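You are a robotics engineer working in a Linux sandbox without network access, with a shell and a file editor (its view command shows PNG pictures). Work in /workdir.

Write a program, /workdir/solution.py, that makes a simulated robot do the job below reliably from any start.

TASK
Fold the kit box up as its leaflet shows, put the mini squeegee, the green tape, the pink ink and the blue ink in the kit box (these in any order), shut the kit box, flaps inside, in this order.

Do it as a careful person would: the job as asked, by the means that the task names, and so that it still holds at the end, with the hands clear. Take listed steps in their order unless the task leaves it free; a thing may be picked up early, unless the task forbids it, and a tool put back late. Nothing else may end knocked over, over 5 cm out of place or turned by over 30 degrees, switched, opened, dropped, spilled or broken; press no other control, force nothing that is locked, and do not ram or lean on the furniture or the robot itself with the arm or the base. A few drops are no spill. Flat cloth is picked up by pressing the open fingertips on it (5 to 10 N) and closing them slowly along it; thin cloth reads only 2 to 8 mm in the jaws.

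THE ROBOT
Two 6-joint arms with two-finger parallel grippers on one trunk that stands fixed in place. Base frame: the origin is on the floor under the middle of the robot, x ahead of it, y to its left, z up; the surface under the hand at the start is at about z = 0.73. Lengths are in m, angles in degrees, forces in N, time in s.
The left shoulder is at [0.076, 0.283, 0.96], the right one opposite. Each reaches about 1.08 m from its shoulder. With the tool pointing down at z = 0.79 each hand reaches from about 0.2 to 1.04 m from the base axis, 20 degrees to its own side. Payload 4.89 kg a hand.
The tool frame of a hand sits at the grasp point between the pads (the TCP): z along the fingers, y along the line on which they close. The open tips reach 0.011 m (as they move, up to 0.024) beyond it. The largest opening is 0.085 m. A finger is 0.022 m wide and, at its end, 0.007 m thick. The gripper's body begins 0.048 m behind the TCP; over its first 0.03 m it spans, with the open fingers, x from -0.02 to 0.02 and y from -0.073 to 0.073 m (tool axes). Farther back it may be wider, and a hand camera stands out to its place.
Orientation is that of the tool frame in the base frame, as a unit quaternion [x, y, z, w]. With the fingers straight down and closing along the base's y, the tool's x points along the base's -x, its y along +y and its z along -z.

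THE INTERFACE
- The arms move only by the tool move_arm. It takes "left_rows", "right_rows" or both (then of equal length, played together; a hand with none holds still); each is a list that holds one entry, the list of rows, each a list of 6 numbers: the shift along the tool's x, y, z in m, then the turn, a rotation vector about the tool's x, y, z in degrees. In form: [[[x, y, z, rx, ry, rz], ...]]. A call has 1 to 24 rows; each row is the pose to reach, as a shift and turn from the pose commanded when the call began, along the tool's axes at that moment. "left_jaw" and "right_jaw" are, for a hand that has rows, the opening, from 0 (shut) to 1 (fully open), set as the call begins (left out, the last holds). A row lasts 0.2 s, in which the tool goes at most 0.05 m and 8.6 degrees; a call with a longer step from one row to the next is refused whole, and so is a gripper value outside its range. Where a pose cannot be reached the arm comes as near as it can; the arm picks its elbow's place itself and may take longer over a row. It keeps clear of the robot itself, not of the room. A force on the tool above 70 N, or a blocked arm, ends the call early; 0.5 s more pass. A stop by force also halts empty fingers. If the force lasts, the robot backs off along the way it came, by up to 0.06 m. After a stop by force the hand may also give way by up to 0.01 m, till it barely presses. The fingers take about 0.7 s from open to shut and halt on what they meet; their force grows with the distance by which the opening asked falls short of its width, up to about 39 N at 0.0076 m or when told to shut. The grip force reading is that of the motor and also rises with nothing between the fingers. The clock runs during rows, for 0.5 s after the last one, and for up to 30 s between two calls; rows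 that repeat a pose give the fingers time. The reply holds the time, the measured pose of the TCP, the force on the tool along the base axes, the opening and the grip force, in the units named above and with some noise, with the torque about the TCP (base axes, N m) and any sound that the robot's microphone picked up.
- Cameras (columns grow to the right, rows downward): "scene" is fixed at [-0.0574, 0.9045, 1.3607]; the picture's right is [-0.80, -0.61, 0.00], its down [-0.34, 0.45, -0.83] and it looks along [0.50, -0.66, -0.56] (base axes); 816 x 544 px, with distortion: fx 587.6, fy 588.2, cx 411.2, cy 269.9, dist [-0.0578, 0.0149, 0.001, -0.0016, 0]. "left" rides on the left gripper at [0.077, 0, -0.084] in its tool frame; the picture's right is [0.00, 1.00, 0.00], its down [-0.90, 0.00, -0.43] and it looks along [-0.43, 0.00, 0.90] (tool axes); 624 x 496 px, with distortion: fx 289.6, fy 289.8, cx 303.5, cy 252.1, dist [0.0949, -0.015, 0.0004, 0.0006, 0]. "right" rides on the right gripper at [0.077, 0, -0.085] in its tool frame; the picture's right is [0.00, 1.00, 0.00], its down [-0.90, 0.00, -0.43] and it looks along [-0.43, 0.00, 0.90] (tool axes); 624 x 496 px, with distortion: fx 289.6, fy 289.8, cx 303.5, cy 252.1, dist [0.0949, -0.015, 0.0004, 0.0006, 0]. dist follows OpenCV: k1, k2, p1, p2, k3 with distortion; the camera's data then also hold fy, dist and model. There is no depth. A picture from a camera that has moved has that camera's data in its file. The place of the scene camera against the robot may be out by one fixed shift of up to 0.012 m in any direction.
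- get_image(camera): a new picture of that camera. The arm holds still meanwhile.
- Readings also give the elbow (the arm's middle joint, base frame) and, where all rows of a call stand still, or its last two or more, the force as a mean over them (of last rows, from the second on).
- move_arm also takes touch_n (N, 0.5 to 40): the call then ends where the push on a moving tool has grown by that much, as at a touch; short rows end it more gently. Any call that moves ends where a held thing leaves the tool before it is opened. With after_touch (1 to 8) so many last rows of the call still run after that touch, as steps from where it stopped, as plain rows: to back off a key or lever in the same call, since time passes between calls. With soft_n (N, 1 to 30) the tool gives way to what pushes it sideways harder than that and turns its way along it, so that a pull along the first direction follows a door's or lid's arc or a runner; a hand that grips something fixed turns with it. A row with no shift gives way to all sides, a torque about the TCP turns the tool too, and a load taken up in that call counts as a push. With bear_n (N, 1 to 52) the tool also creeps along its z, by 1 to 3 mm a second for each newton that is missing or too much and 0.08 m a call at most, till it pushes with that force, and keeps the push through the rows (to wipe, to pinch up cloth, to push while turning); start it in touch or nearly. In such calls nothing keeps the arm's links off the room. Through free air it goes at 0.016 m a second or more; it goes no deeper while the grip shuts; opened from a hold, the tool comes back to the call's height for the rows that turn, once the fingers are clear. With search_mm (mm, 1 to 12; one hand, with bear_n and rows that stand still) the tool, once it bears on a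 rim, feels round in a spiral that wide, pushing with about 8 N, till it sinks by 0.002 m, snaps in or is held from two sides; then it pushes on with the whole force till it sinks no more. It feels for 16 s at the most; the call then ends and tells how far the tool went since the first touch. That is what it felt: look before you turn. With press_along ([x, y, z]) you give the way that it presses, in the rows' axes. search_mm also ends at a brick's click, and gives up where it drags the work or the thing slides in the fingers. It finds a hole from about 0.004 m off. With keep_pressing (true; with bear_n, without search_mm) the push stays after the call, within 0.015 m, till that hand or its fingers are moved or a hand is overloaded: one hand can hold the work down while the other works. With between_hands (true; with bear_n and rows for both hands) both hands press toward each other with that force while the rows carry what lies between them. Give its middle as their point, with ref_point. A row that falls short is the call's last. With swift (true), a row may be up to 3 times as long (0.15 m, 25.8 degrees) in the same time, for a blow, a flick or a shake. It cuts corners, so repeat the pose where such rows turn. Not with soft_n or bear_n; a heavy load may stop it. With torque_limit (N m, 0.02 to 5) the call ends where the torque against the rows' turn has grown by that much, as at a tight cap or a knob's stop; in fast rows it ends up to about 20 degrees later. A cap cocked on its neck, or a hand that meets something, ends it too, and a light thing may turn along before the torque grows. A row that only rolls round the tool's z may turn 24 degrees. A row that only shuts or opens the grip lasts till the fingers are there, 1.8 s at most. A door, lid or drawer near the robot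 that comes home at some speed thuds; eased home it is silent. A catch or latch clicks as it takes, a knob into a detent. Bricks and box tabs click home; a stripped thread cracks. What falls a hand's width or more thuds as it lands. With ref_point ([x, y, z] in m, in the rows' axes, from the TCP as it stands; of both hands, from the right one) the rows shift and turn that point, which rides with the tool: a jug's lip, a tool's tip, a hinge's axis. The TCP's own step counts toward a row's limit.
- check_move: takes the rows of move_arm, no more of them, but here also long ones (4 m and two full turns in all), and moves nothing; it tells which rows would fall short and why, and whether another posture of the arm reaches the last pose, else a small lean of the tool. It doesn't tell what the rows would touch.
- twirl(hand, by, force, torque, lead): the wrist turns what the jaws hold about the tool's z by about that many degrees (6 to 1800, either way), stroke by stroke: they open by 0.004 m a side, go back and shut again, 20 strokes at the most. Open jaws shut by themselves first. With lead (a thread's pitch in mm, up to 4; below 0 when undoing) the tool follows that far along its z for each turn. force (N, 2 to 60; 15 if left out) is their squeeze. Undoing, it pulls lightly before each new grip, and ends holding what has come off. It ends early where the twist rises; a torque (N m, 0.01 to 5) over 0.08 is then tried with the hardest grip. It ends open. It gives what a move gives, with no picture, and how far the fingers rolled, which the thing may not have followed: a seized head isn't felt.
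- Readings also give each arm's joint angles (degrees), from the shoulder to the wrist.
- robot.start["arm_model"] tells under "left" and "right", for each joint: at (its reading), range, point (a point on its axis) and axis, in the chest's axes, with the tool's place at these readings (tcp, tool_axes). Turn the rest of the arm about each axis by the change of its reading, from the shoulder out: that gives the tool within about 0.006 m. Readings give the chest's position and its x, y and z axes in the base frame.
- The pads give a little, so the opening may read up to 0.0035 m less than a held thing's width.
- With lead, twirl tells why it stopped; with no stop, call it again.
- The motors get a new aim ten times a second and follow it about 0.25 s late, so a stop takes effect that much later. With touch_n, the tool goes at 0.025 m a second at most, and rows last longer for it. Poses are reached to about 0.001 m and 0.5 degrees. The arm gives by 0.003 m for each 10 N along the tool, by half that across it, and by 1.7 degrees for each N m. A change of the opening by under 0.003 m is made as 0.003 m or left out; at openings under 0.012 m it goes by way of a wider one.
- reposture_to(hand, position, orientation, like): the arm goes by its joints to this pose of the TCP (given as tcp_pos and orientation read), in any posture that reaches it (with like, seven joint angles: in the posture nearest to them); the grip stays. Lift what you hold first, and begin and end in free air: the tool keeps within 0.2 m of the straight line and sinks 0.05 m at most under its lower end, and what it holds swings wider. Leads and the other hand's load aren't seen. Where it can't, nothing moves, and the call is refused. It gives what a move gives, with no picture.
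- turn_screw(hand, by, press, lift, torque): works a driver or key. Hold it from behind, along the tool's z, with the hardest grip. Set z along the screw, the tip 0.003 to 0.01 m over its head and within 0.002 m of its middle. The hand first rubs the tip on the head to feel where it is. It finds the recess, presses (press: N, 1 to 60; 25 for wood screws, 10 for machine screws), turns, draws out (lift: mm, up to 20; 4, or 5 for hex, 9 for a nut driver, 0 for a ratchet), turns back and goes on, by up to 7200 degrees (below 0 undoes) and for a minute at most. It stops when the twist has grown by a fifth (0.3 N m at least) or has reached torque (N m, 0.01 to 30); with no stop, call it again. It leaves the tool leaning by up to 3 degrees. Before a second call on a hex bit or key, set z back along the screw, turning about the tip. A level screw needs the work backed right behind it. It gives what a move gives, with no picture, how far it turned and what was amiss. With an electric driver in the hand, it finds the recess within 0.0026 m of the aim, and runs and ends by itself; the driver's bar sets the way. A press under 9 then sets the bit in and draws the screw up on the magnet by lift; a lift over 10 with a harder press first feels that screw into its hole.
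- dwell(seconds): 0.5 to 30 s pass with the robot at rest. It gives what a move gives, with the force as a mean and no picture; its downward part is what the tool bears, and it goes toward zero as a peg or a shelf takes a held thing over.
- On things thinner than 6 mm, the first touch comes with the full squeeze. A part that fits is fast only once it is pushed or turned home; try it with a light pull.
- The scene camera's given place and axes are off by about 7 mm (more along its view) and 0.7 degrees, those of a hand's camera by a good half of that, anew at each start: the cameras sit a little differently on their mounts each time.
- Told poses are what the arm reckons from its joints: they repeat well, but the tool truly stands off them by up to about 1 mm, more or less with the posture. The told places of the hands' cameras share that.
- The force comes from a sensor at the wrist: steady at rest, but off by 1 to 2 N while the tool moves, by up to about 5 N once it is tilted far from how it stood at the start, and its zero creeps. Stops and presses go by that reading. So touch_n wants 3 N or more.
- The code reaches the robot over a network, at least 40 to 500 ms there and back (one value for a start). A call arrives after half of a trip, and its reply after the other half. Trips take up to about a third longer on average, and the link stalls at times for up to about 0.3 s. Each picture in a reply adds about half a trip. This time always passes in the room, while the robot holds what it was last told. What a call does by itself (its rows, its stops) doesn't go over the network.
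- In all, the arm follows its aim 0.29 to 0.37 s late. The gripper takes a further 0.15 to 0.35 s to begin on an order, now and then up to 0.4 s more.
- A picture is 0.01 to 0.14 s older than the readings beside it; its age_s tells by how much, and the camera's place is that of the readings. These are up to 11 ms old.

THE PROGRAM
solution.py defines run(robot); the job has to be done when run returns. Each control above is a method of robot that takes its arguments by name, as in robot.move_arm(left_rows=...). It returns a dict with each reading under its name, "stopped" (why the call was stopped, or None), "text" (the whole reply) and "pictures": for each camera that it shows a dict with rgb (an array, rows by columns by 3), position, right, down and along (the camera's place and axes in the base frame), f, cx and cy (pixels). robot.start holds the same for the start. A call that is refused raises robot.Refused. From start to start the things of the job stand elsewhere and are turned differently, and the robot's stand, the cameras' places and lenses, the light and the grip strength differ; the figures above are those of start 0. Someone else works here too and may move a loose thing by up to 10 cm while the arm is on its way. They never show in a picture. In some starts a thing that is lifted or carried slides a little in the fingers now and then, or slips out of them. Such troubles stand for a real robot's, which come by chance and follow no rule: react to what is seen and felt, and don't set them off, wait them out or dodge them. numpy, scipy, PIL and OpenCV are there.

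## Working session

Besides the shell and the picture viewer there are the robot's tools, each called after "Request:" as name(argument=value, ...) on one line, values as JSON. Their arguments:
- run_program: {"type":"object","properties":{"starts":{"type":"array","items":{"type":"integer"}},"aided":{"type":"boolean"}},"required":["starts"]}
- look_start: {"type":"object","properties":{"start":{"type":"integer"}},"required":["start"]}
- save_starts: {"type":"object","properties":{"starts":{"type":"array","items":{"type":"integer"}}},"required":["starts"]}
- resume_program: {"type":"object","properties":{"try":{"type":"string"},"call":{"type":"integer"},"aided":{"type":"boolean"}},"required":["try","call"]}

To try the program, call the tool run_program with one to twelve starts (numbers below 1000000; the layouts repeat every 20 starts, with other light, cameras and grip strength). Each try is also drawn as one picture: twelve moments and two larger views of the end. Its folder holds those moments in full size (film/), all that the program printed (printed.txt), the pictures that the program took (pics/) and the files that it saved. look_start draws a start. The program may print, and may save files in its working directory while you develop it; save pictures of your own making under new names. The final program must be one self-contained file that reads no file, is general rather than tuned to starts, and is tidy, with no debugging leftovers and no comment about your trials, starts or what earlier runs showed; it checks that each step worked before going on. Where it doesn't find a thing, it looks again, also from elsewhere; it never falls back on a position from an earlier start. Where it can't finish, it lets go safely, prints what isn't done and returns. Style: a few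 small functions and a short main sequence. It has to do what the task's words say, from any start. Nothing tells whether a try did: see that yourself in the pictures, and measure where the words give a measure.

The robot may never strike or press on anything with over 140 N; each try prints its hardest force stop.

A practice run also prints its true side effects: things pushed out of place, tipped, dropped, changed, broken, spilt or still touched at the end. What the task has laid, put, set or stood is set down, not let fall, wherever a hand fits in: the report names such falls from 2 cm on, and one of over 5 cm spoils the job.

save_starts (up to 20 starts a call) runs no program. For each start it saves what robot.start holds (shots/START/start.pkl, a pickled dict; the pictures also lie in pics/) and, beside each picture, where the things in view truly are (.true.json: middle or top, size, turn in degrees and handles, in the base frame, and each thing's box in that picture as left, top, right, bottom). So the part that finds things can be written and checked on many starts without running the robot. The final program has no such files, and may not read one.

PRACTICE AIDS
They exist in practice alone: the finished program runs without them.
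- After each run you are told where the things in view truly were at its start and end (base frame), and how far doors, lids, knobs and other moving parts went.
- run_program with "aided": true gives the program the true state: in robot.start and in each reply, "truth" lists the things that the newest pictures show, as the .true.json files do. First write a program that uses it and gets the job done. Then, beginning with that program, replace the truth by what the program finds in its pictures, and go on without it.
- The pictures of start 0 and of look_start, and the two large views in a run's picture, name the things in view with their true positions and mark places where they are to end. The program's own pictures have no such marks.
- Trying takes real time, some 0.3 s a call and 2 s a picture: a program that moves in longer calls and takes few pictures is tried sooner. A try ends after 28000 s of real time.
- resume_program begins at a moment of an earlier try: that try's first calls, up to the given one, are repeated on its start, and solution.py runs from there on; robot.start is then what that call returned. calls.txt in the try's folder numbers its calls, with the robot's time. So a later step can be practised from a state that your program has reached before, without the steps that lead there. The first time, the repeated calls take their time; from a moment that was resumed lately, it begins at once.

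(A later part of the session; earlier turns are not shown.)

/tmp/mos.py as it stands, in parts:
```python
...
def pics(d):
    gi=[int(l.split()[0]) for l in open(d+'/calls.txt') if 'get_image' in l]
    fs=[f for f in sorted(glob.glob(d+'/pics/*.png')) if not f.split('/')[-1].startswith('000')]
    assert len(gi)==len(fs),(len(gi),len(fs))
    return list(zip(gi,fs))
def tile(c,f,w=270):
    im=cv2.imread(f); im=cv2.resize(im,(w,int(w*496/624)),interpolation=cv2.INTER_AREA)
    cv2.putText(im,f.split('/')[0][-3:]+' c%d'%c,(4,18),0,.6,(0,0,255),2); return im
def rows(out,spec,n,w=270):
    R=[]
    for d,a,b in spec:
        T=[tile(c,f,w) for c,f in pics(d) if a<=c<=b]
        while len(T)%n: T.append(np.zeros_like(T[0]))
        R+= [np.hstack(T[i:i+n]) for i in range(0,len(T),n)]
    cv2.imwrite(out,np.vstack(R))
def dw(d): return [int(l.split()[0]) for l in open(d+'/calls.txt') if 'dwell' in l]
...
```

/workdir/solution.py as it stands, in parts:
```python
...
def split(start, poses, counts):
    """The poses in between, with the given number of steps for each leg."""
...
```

View /tmp/e118a.png

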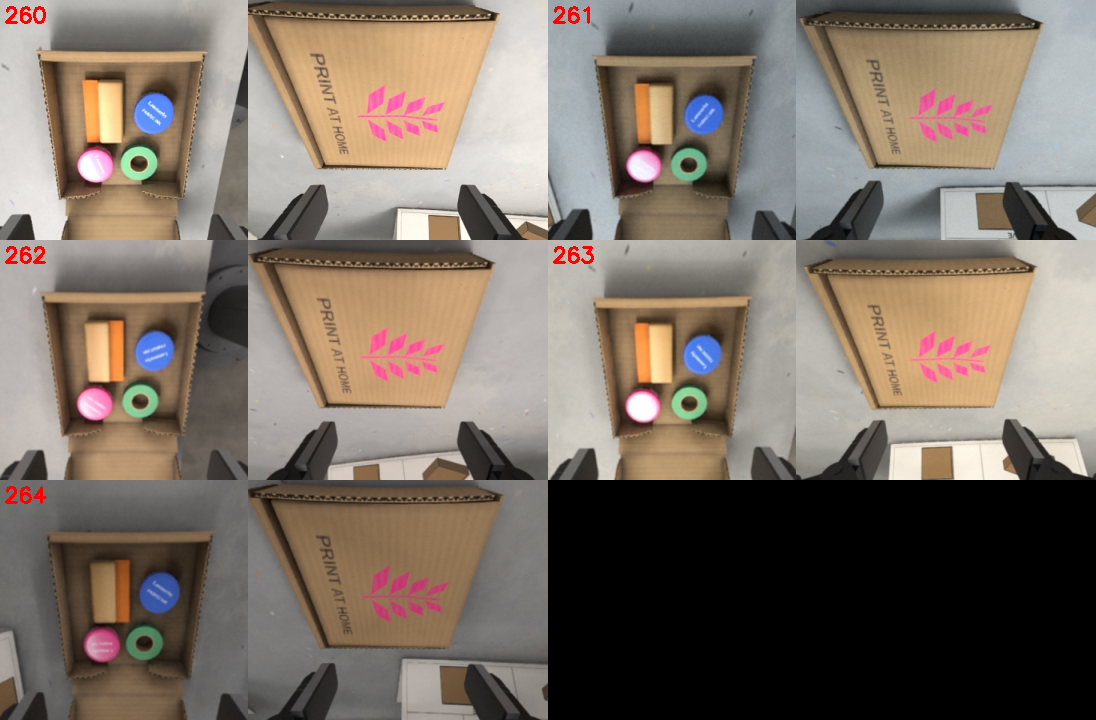

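View /tmp/e118b.png

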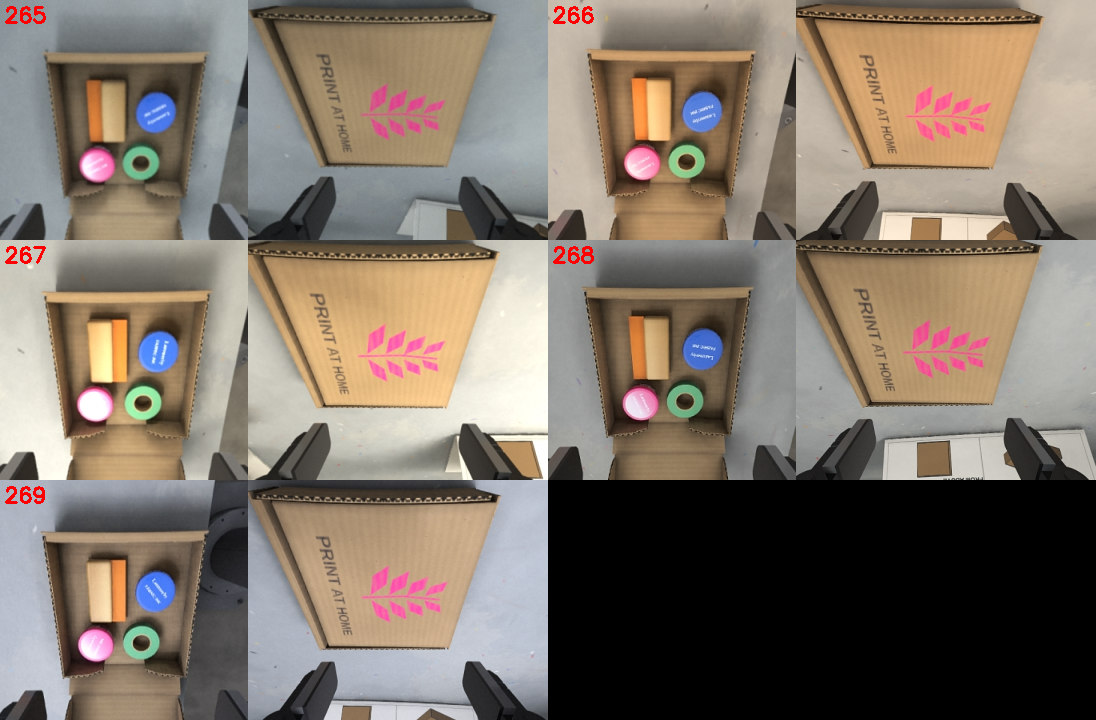

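```bash
cat /tmp/audit.py; echo ----; cat /tmp/mos.py; echo ----; cd /workdir; grep -n "^def " solution.py; echo; head -30 runs/118_start268/calls.txt; ls runs/118_start268; ls runs/118_start268/pics | head -30
```

```text
import sys, glob
import numpy as np
for d in sorted(sum((glob.glob(p+'_*') for p in sys.argv[1:]),[])):
    calls=[l.split() for l in open(d+'/calls.txt')]
    kinds=[c[3] for c in calls]
    dw=[i for i,k in enumerate(kinds) if k=='dwell']
    out=[]
    for i,k in enumerate(kinds):
        if k=='get_image' and 'check_move' in kinds[max(0,i-3):i]:
            j=kinds.index('get_image',i+1)
            out.append(j-i)
    print(d,'dwells',len(dw),'calls per transfer (10 plain, 9 left the fingers, 8 empty grip):',out)
----
import sys, glob, cv2, numpy as np
def pics(d):
    gi=[int(l.split()[0]) for l in open(d+'/calls.txt') if 'get_image' in l]
    fs=[f for f in sorted(glob.glob(d+'/pics/*.png')) if not f.split('/')[-1].startswith('000')]
    assert len(gi)==len(fs),(len(gi),len(fs))
    return list(zip(gi,fs))
def tile(c,f,w=270):
    im=cv2.imread(f); im=cv2.resize(im,(w,int(w*496/624)),interpolation=cv2.INTER_AREA)
    cv2.putText(im,f.split('/')[0][-3:]+' c%d'%c,(4,18),0,.6,(0,0,255),2); return im
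def rows(out,spec,n,w=270):
    R=[]
    for d,a,b in spec:
        T=[tile(c,f,w) for c,f in pics(d) if a<=c<=b]
        while len(T)%n: T.append(np.zeros_like(T[0]))
        R+= [np.hstack(T[i:i+n]) for i in range(0,len(T),n)]
    cv2.imwrite(out,np.vstack(R))
def dw(d): return [int(l.split()[0]) for l in open(d+'/calls.txt') if 'dwell' in l]
if __name__=='__main__':
    rows('/tmp/sides.png',[(d,dw(d)[0]-12,dw(d)[2]+5) for d in ('089_start214','090_start200','090_start207')],4,330)
    rows('/tmp/packs.png',[('088_start212',345,377),('089_start218',378,409),('090_start201',314,345)],4,330)
    rows('/tmp/aside.png',[('090_start204',18,72)],5,290)
----
37:def vec(*values):
41:def sin(angle):
45:def cos(angle):
49:def bearing(direction):
53:def turned(axis, angle):
57:def tool(heading, lean_x=0., lean_y=0.):
63:def finger_reach(opening):
100:def split(start, poses, counts):
110:def the_safe_way_round(start, poses):
121:def gap(one, other):
127:def row(start, pose):
243:def map_cells(points):
248:def draw(shapes, margin=0.):
256:def room(mask):
261:def read_map(values, points):
266:def balanced(rgb, white):
311:def tint(rgb):
316:def brown(rgb):
321:def colour_cast(data):
330:def table_colour(data, cast):
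337:def look(rig, hand, poses):
348:def mirrored(half):
368:def match_shape(pictures, shape, height):
387:def edge_points(edges, spacing=6.):
400:def find_edges(picture, box, points, normals, search):
418:def misfit(picture, box, points, normals, pixels):
426:def splayed(points, normals, splay):
431:def fit_edges(pictures, box, edges, calibrate=False):
453:def shows_card(picture, box, start, end):
472:def is_round(thing):
476:def footprint(thing, frame):
483:def find_thing(picture, thing):
503:def with_handle(picture, thing, blade):
513:def open_table(picture, known, box):
525:def best_sighting(pictures, thing):
560:def hold_down(rig, hand, box, y, lean):
570:def edge_finger(box, crease, outward, axes):
579:def way_to_edge(rig, hand, at, width):
596:def pry_up(rig, hand, at, width, push, dip=0.):
609:def fold_panel(rig, hand, at, width, angle, push=9., dip=0.):
623:def fold_side(rig, box, side):
631:def fold_wing(rig, box, side):
639:def fold_ear(rig, box, side, end, wall_angle):
655:def crease_front(rig, box):
667:def straddle(box, y, z, opening, lean=0.):
673:def roll_front(rig, box):
687:def seat_tabs(rig, box):
701:def lock_front(rig, box):
717:def rim_pose(box, lean, z=RIM):
722:def hold_rim(rig, box):
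728:def rock_on_rim(rig, box, lean):
734:def lid_finger(box, y, z, lean=0.):
738:def behind_lid(box, angles):
744:def get_behind_lid(rig, box, angle):
750:def on_lid(box, angle, reach=120.):
757:def fold_flap(rig, box):
764:def lift_lid(rig, box):
782:def raise_back_wall(rig, box):
790:def shut_lid(rig, box):
819:def stand_aside(rig):
826:def look_round(rig, views):
830:def find_box(rig, shape, edges, pictures, calibrate=False):
842:def survey_table(rig, pictures):
852:def is_inside(box, frame):
862:def grasp(thing, way, height, lean=0.):
868:def ways_to_grasp(survey, name, frame):
887:def in_reach(rig, thing, ways, leans):
896:def drawn_in(pose):
902:def aim_at(rig, survey, name):
919:def pick_up(rig, thing, way, lean):
932:def set_down(rig, thing, place, lean, height):
945:def transfer(rig, survey, name, place, height):
954:def free_place(rig, survey, name, zone):
977:def work_zone(box, goal, shapes):
984:def cage(hand, box, slack, height):
992:def slide_blank(rig, goal):
1011:def slide_tray(rig, goal):
1023:def make_room(rig, goal, folded):
1069:def measure(rig, eye, axes, edges, needed=True):
1079:def view_in_place(rig, spot, folded, view):
1089:def view_tray(rig):
1093:def work_through(rig, picture, look_again, folds):
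1105:def lay_out(rig):
1111:def fold_front(rig):
1124:def fold_back(rig):
1135:def raise_lid(rig):
1145:def place_in(box, name):
1149:def is_packed(box, name, frame):
1155:def pack(rig):
1169:def shut(rig):
1188:def let_go(rig):
1203:def attempt(rig, what, stage):
1214:def run(robot):

1 1.4 s move_arm
2 2.8 s move_arm
3 6.1 s move_arm
4 9.1 s move_arm
5 9.4 s get_image
6 12.6 s move_arm
7 12.9 s get_image
8 15.5 s move_arm
9 15.7 s get_image
10 20.5 s move_arm
11 20.8 s get_image
12 23.8 s move_arm
13 24.0 s get_image
14 26.8 s move_arm
15 28.2 s move_arm
16 29.6 s move_arm
17 34.9 s move_arm
18 35.1 s get_image
19 38.3 s move_arm
20 38.6 s get_image
21 39.7 s check_move
22 40.0 s check_move
23 43.2 s move_arm
24 43.5 s get_image
25 45.3 s move_arm
26 47.0 s move_arm
27 48.9 s move_arm
28 50.3 s move_arm
29 53.2 s move_arm
30 53.4 s get_image
calls.txt
film
film.png
pics
printed.txt
solution.py
000_left.json
000_left.png
000_right.json
000_right.png
000_scene.json
000_scene.png
006_right.json
006_right.png
009_right.json
009_right.png
011_right.json
011_right.png
014_right.json
014_right.png
016_right.json
016_right.png
023_right.json
023_right.png
025_right.json
025_right.png
030_right.json
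030_right.png
038_right.json
038_right.png
041_right.json
041_right.png
045_right.json
045_right.png
059_right.json
059_right.png
```

```bash
cd /workdir; sed -n 900,953p solution.py; cd runs; cat > /tmp/odd.py <<'E'
import sys; sys.path.insert(0,'/tmp')
import glob, cv2, numpy as np
from mos import pics, tile
R=[]
for d in sorted(glob.glob('117_*')+glob.glob('118_*')):
    calls=[l.split() for l in open(d+'/calls.txt')]
    kinds=[c[3] for c in calls]
    P=pics(d)
    for i,k in enumerate(kinds):
        if k=='get_image' and 'check_move' in kinds[max(0,i-3):i]:
            j=kinds.index('get_image',i+1)
            if j-i!=10:
                n=[c for c,f in P].index(i+1)
                print(d,'look at call',i+1,'len',j-i)
                R.append(np.hstack([tile(c,f,280) for c,f in P[n:n+4]]))
cv2.imwrite('/tmp/odd_a.png',np.vstack(R[:5])); cv2.imwrite('/tmp/odd_b.png',np.vstack(R[5:]))
E
python3 /tmp/odd.py
```

```text
def aim_at(rig, survey, name):
    """Look at the thing from close by. Returns the way to take it, if it is seen, and the lean."""
    thing, frame = THINGS[name], survey.things[name]
    for _ in range(4):
        way, lean = in_reach(rig, thing, ways_to_grasp(survey, name, frame), LEANS)
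        if way is None:
            raise Failed(f'the {name} is out of reach')
        above = grasp(thing, way, 170, lean)
        frame = best_sighting([look(rig, 'right', [drawn_in(above), above])], thing)
        if frame is None:
            break
        twist = 0 if is_round(thing) else (frame.yaw - way.yaw + 90) % 180 - 90
        if frame.near(way, 12) and abs(twist) < 12:
            return Frame(*frame.origin[:2], way.yaw + twist), lean
    return None, 0


def pick_up(rig, thing, way, lean):
    """Come down round the thing and grip it. Returns whether it is in the hand."""
    width = thing.size[1]
    floor, clear = (CARD, OVER_WALLS) if is_inside(rig.box, way) else (0, OVER_THINGS)
    rig.move('right', [grasp(thing, way, clear - thing.grip, lean)], opening=width + 16)
    if not rig.move('right', [grasp(thing, way, floor, lean)], step=8, touch_n=6):
        rig.grip('right', width - 9)
        rig.laden = abs(rig.opening('right') - width) < 5
        if not rig.laden:
            rig.grip('right', width + 16)
    return rig.laden


def set_down(rig, thing, place, lean, height):
    """Carry the thing over at that height and lower it until it stands."""
    position, axes = rig.aim['right']
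    above = grasp(thing, place, height, lean)
    lifted = vec(*position[:2], above[0][2]), axes
    floor = CARD if is_inside(rig.box, place) else 0
    path = [lifted, drawn_in(lifted), drawn_in(above), above]
    if not rig.move('right', path, step=30, laden=True):
        rig.move('right', [grasp(thing, place, floor - 2, lean)], step=8, touch_n=5, laden=True)
    rig.grip('right', thing.size[1] + 7)
    rig.laden = False


def transfer(rig, survey, name, place, height):
    """One go at bringing a thing to a place. The next survey shows whether it got there."""
    way, lean = aim_at(rig, survey, name)
    if way and pick_up(rig, THINGS[name], way, lean):
        set_down(rig, THINGS[name], place, lean, height)
    rig.rise('right', 130)
    rig.move('right', [drawn_in(rig.aim['right'])])


117_start254 look at call 339 len 9
117_start254 look at call 353 len 9
117_start257 look at call 304 len 9
117_start259 look at call 326 len 8
118_start262 look at call 312 len 6
118_start263 look at call 307 len 8
118_start264 look at call 40 len 8
118_start268 look at call 24 len 6
118_start268 look at call 347 len 9
```

View /tmp/odd_a.png

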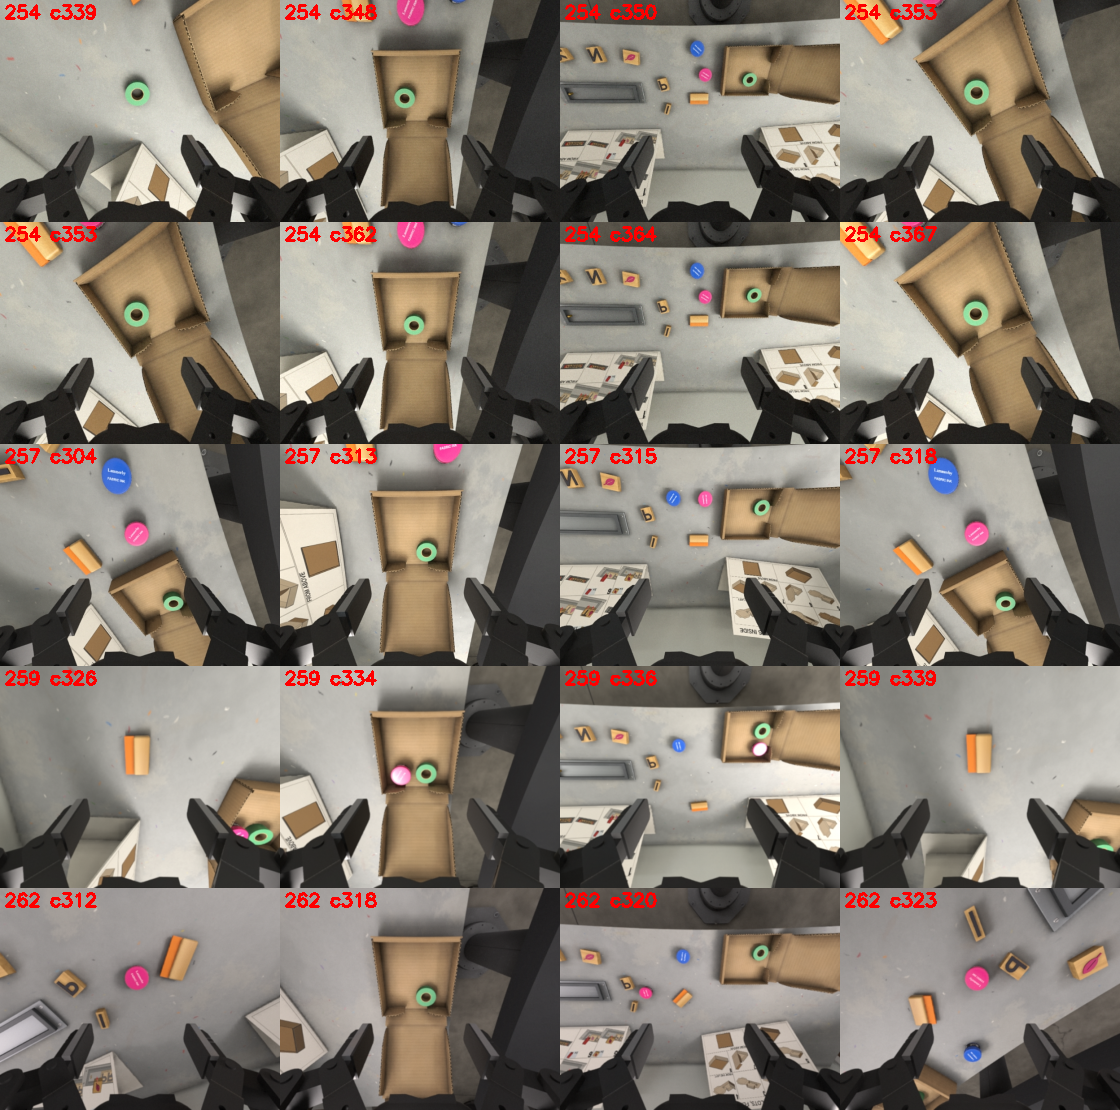

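View /tmp/odd_b.png

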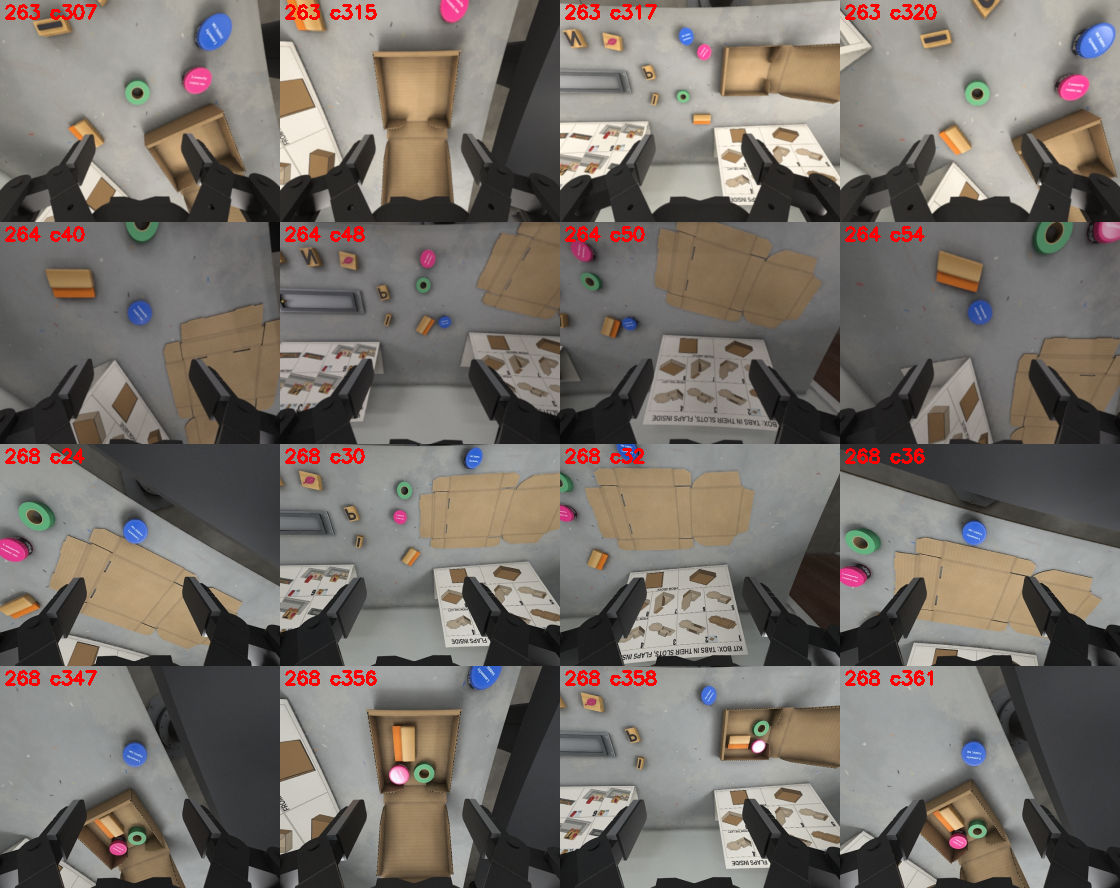

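```bash
cd /workdir; python3 -m py_compile solution.py && echo compiles; grep -nE "open\(|pickle|imread|imwrite|truth|np\.load|start ?[0-9]|trial|debug" solution.py; grep -n "OVER_WALLS\b.*=\|OVER_THINGS\b.*=" solution.py | head -3; sed -n 1,22p solution.py; sed -n 1090,1220p solution.py; cmp solution.py runs/118_start269/solution.py && echo "same as tried"; cd runs; python3 - <<'E'
import sys; sys.path.insert(0,'/tmp')
from mos import *
for d in ('117_start250','117_start251'):
    a=dw(d); print(d,a,[y-x for x,y in zip(a,a[1:])])
E
```

```text
compiles
858:OVER_THINGS, OVER_WALLS = 38., 63.      # heights at which a thing is carried
"""Fold the kit box, put the four things in and shut it.

The hand cameras find the blank and the things. Whatever is in the way is put aside, and the
blank is slid to where both arms can work. One hand pins the card while the other bends each
panel past its place, as the creases spring back. A picture after each step shows if it worked.

Lengths are in mm and angles in degrees. The box frame has its origin on the table under
the middle of the box floor, y toward the lid and z up.
"""
import re
from collections import namedtuple
from contextlib import suppress

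import cv2
import numpy as np
from scipy.optimize import least_squares
from scipy.spatial.transform import Rotation

HANDS = ('left', 'right')
UP = np.array([0., 0., 1.])
TIP = 23.7                      # how far the shut fingertips reach beyond the TCP
HALF = 11.                      # half the width of a finger
    return view_in_place(rig, LID_SPOT, True, lambda: measure(rig, *TRAY_VIEW))


def work_through(rig, picture, look_again, folds):
    """Make each fold, and again if need be, until a picture shows that it has worked."""
    for what, start, end, fold, *arguments in folds:
        tries = 0
        while what not in rig.begun or shows_card(picture, rig.box, start, end):
            if tries == 3:
                raise Failed(f'the {what} would not fold')
            rig.begun.add(what)
            fold(rig, rig.box, *arguments)
            picture, tries = look_again(), tries + 1


def lay_out(rig):
    stand_aside(rig)
    find_box(rig, BLANK, BLANK_EDGES, look_round(rig, SURVEY_VIEWS + CLOSE_VIEWS), calibrate=True)
    make_room(rig, FRONT_SPOT, folded=False)


def fold_front(rig):
    def look_again(needed=False):
        return measure(rig, (0, -110, 400), tool(180, 13, -12), FRONT_EDGES + LID_EDGES, needed)

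    def hold_and_look():
        rig.travel('right', [rig.box.pose((0, -160, 300), tool(180))])
        hold_down(rig, 'left', rig.box, 10, 30)
        return look_again(needed=True)

    picture = view_in_place(rig, FRONT_SPOT, False, hold_and_look)
    work_through(rig, picture, look_again, FRONT_FOLDS)


def fold_back(rig):
    def look_again(needed=False):
        return measure(rig, (0, 50, 400), tool(180, 13, -12), WALL_EDGES, needed)

    make_room(rig, LID_SPOT, folded=True)
    rig.travel('right', [rig.box.pose((0, 0, 300), tool(180))])
    hold_down(rig, 'left', rig.box, 235, 30)
    work_through(rig, look_again(needed=True), look_again, BACK_FOLDS)
    rig.rise('left', 110)


def raise_lid(rig):
    def look_again():
        rig.rise('right', 110)
        view_tray(rig)
        over_lid = rig.box.pose((0, 400, 340), tool(90), CAMERA)
        return look(rig, 'left', [lid_finger(rig.box, 360, 230), over_lid])

    work_through(rig, look_again(), look_again, LID_FOLDS)


def place_in(box, name):
    return Frame(*box.to_base((*THINGS[name].place, 0))[:2], box.yaw + 270)


def is_packed(box, name, frame):
    """Whether the thing lies at its place, clear of where the wings and the flap go."""
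    corners = box.to_local(footprint(THINGS[name], frame))
    return frame.near(place_in(box, name), 14) and np.abs(corners[:, :2]).max() < 80


def pack(rig):
    for _ in range(12):
        survey = survey_table(rig, [view_tray(rig)] + look_round(rig, SURVEY_VIEWS[:1]))
        unpacked = [name for name, frame in survey.things.items()
                    if not is_packed(rig.box, name, frame)]
        if not unpacked:
            break
        name = max(unpacked, key=lambda name: is_inside(rig.box, survey.things[name]))
        transfer(rig, survey, name, place_in(rig.box, name), OVER_WALLS)
    missing = unpacked + [name for name in THINGS if name not in survey.things]
    if missing:
        raise Failed('not in the box: ' + ', '.join(missing))


def shut(rig):
    view_tray(rig)
    shut_lid(rig, rig.box)
    stand_aside(rig)
    measure(rig, *TRAY_VIEW, needed=False)
    picture = look(rig, 'right', [rig.box.pose((-110, 20, 220), tool(180, -18), CAMERA)])
    rig.rise('right', 280)
    if any(shows_card(picture, rig.box, *line) for line in CLEAR_OF_A_SHUT_BOX):
        raise Failed('the lid is not down')


STAGES = (('lay the box out', lay_out),
          ('fold the front', fold_front),
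          ('fold the back', fold_back),
          ('raise the lid', raise_lid),
          ('put the things in', pack),
          ('shut the box', shut))


def let_go(rig):
    """Set down what is in the hand, loosen both grips and lift the hands clear."""
    for hand in HANDS:
        try:
            position, axes = rig.aim[hand] = rig.pose(hand)
            if rig.laden and hand == 'right':
                on_table = vec(*position[:2], TABLE_Z + TIP), axes
                rig.move(hand, [on_table], step=8, touch_n=5, laden=True)
                rig.laden = False
            rig.grip(hand, min(85, rig.opening(hand) + 14))
            rig.rise(hand, 200)
        except (Failed, rig.robot.Refused) as trouble:
            print(f'The {hand} hand could not get clear: {trouble}')


def attempt(rig, what, stage):
    for _ in range(3):
        try:
            stage(rig)
            return True
        except (Failed, rig.robot.Refused) as trouble:
            print(f'Could not {what}: {trouble}')
            let_go(rig)
    return False


def run(robot):
    rig = Rig(robot)
    for done, (what, stage) in enumerate(STAGES):
        if not attempt(rig, what, stage):
            print('Not done:', ', '.join(what for what, _ in STAGES[done:]))
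            return
    print('The kit box is folded, packed and shut.')
same as tried
117_start250 [68, 86, 93, 99, 109, 119, 193, 199, 212, 226, 251, 267, 281, 365] [18, 7, 6, 10, 10, 74, 6, 13, 14, 25, 16, 14, 84]
117_start251 [84, 98, 116, 123, 129, 139, 149, 221, 227, 240, 258, 283, 299, 313, 397] [14, 18, 7, 6, 10, 10, 72, 6, 13, 18, 25, 16, 14, 84]
```

```bash
cd /workdir/runs; python3 - <<'E'
import sys; sys.path.insert(0,'/tmp')
from mos import *
rows('/tmp/r251.png',[('117_start251',70,122)],4,330)
E
```

```text
(no output)
```

View /tmp/r251.png

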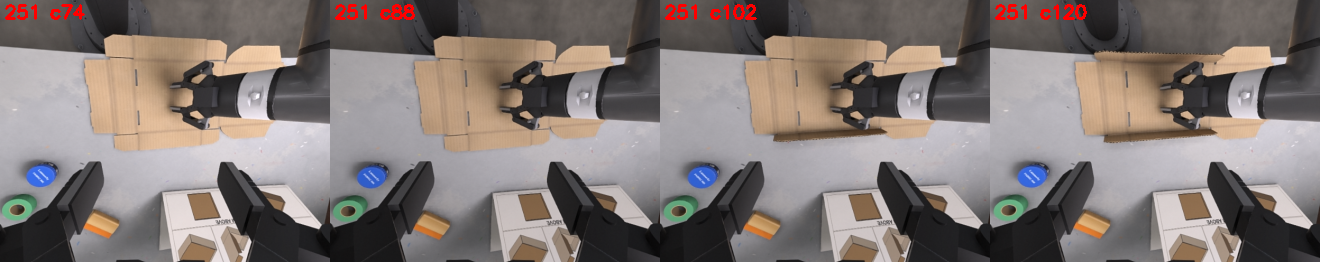

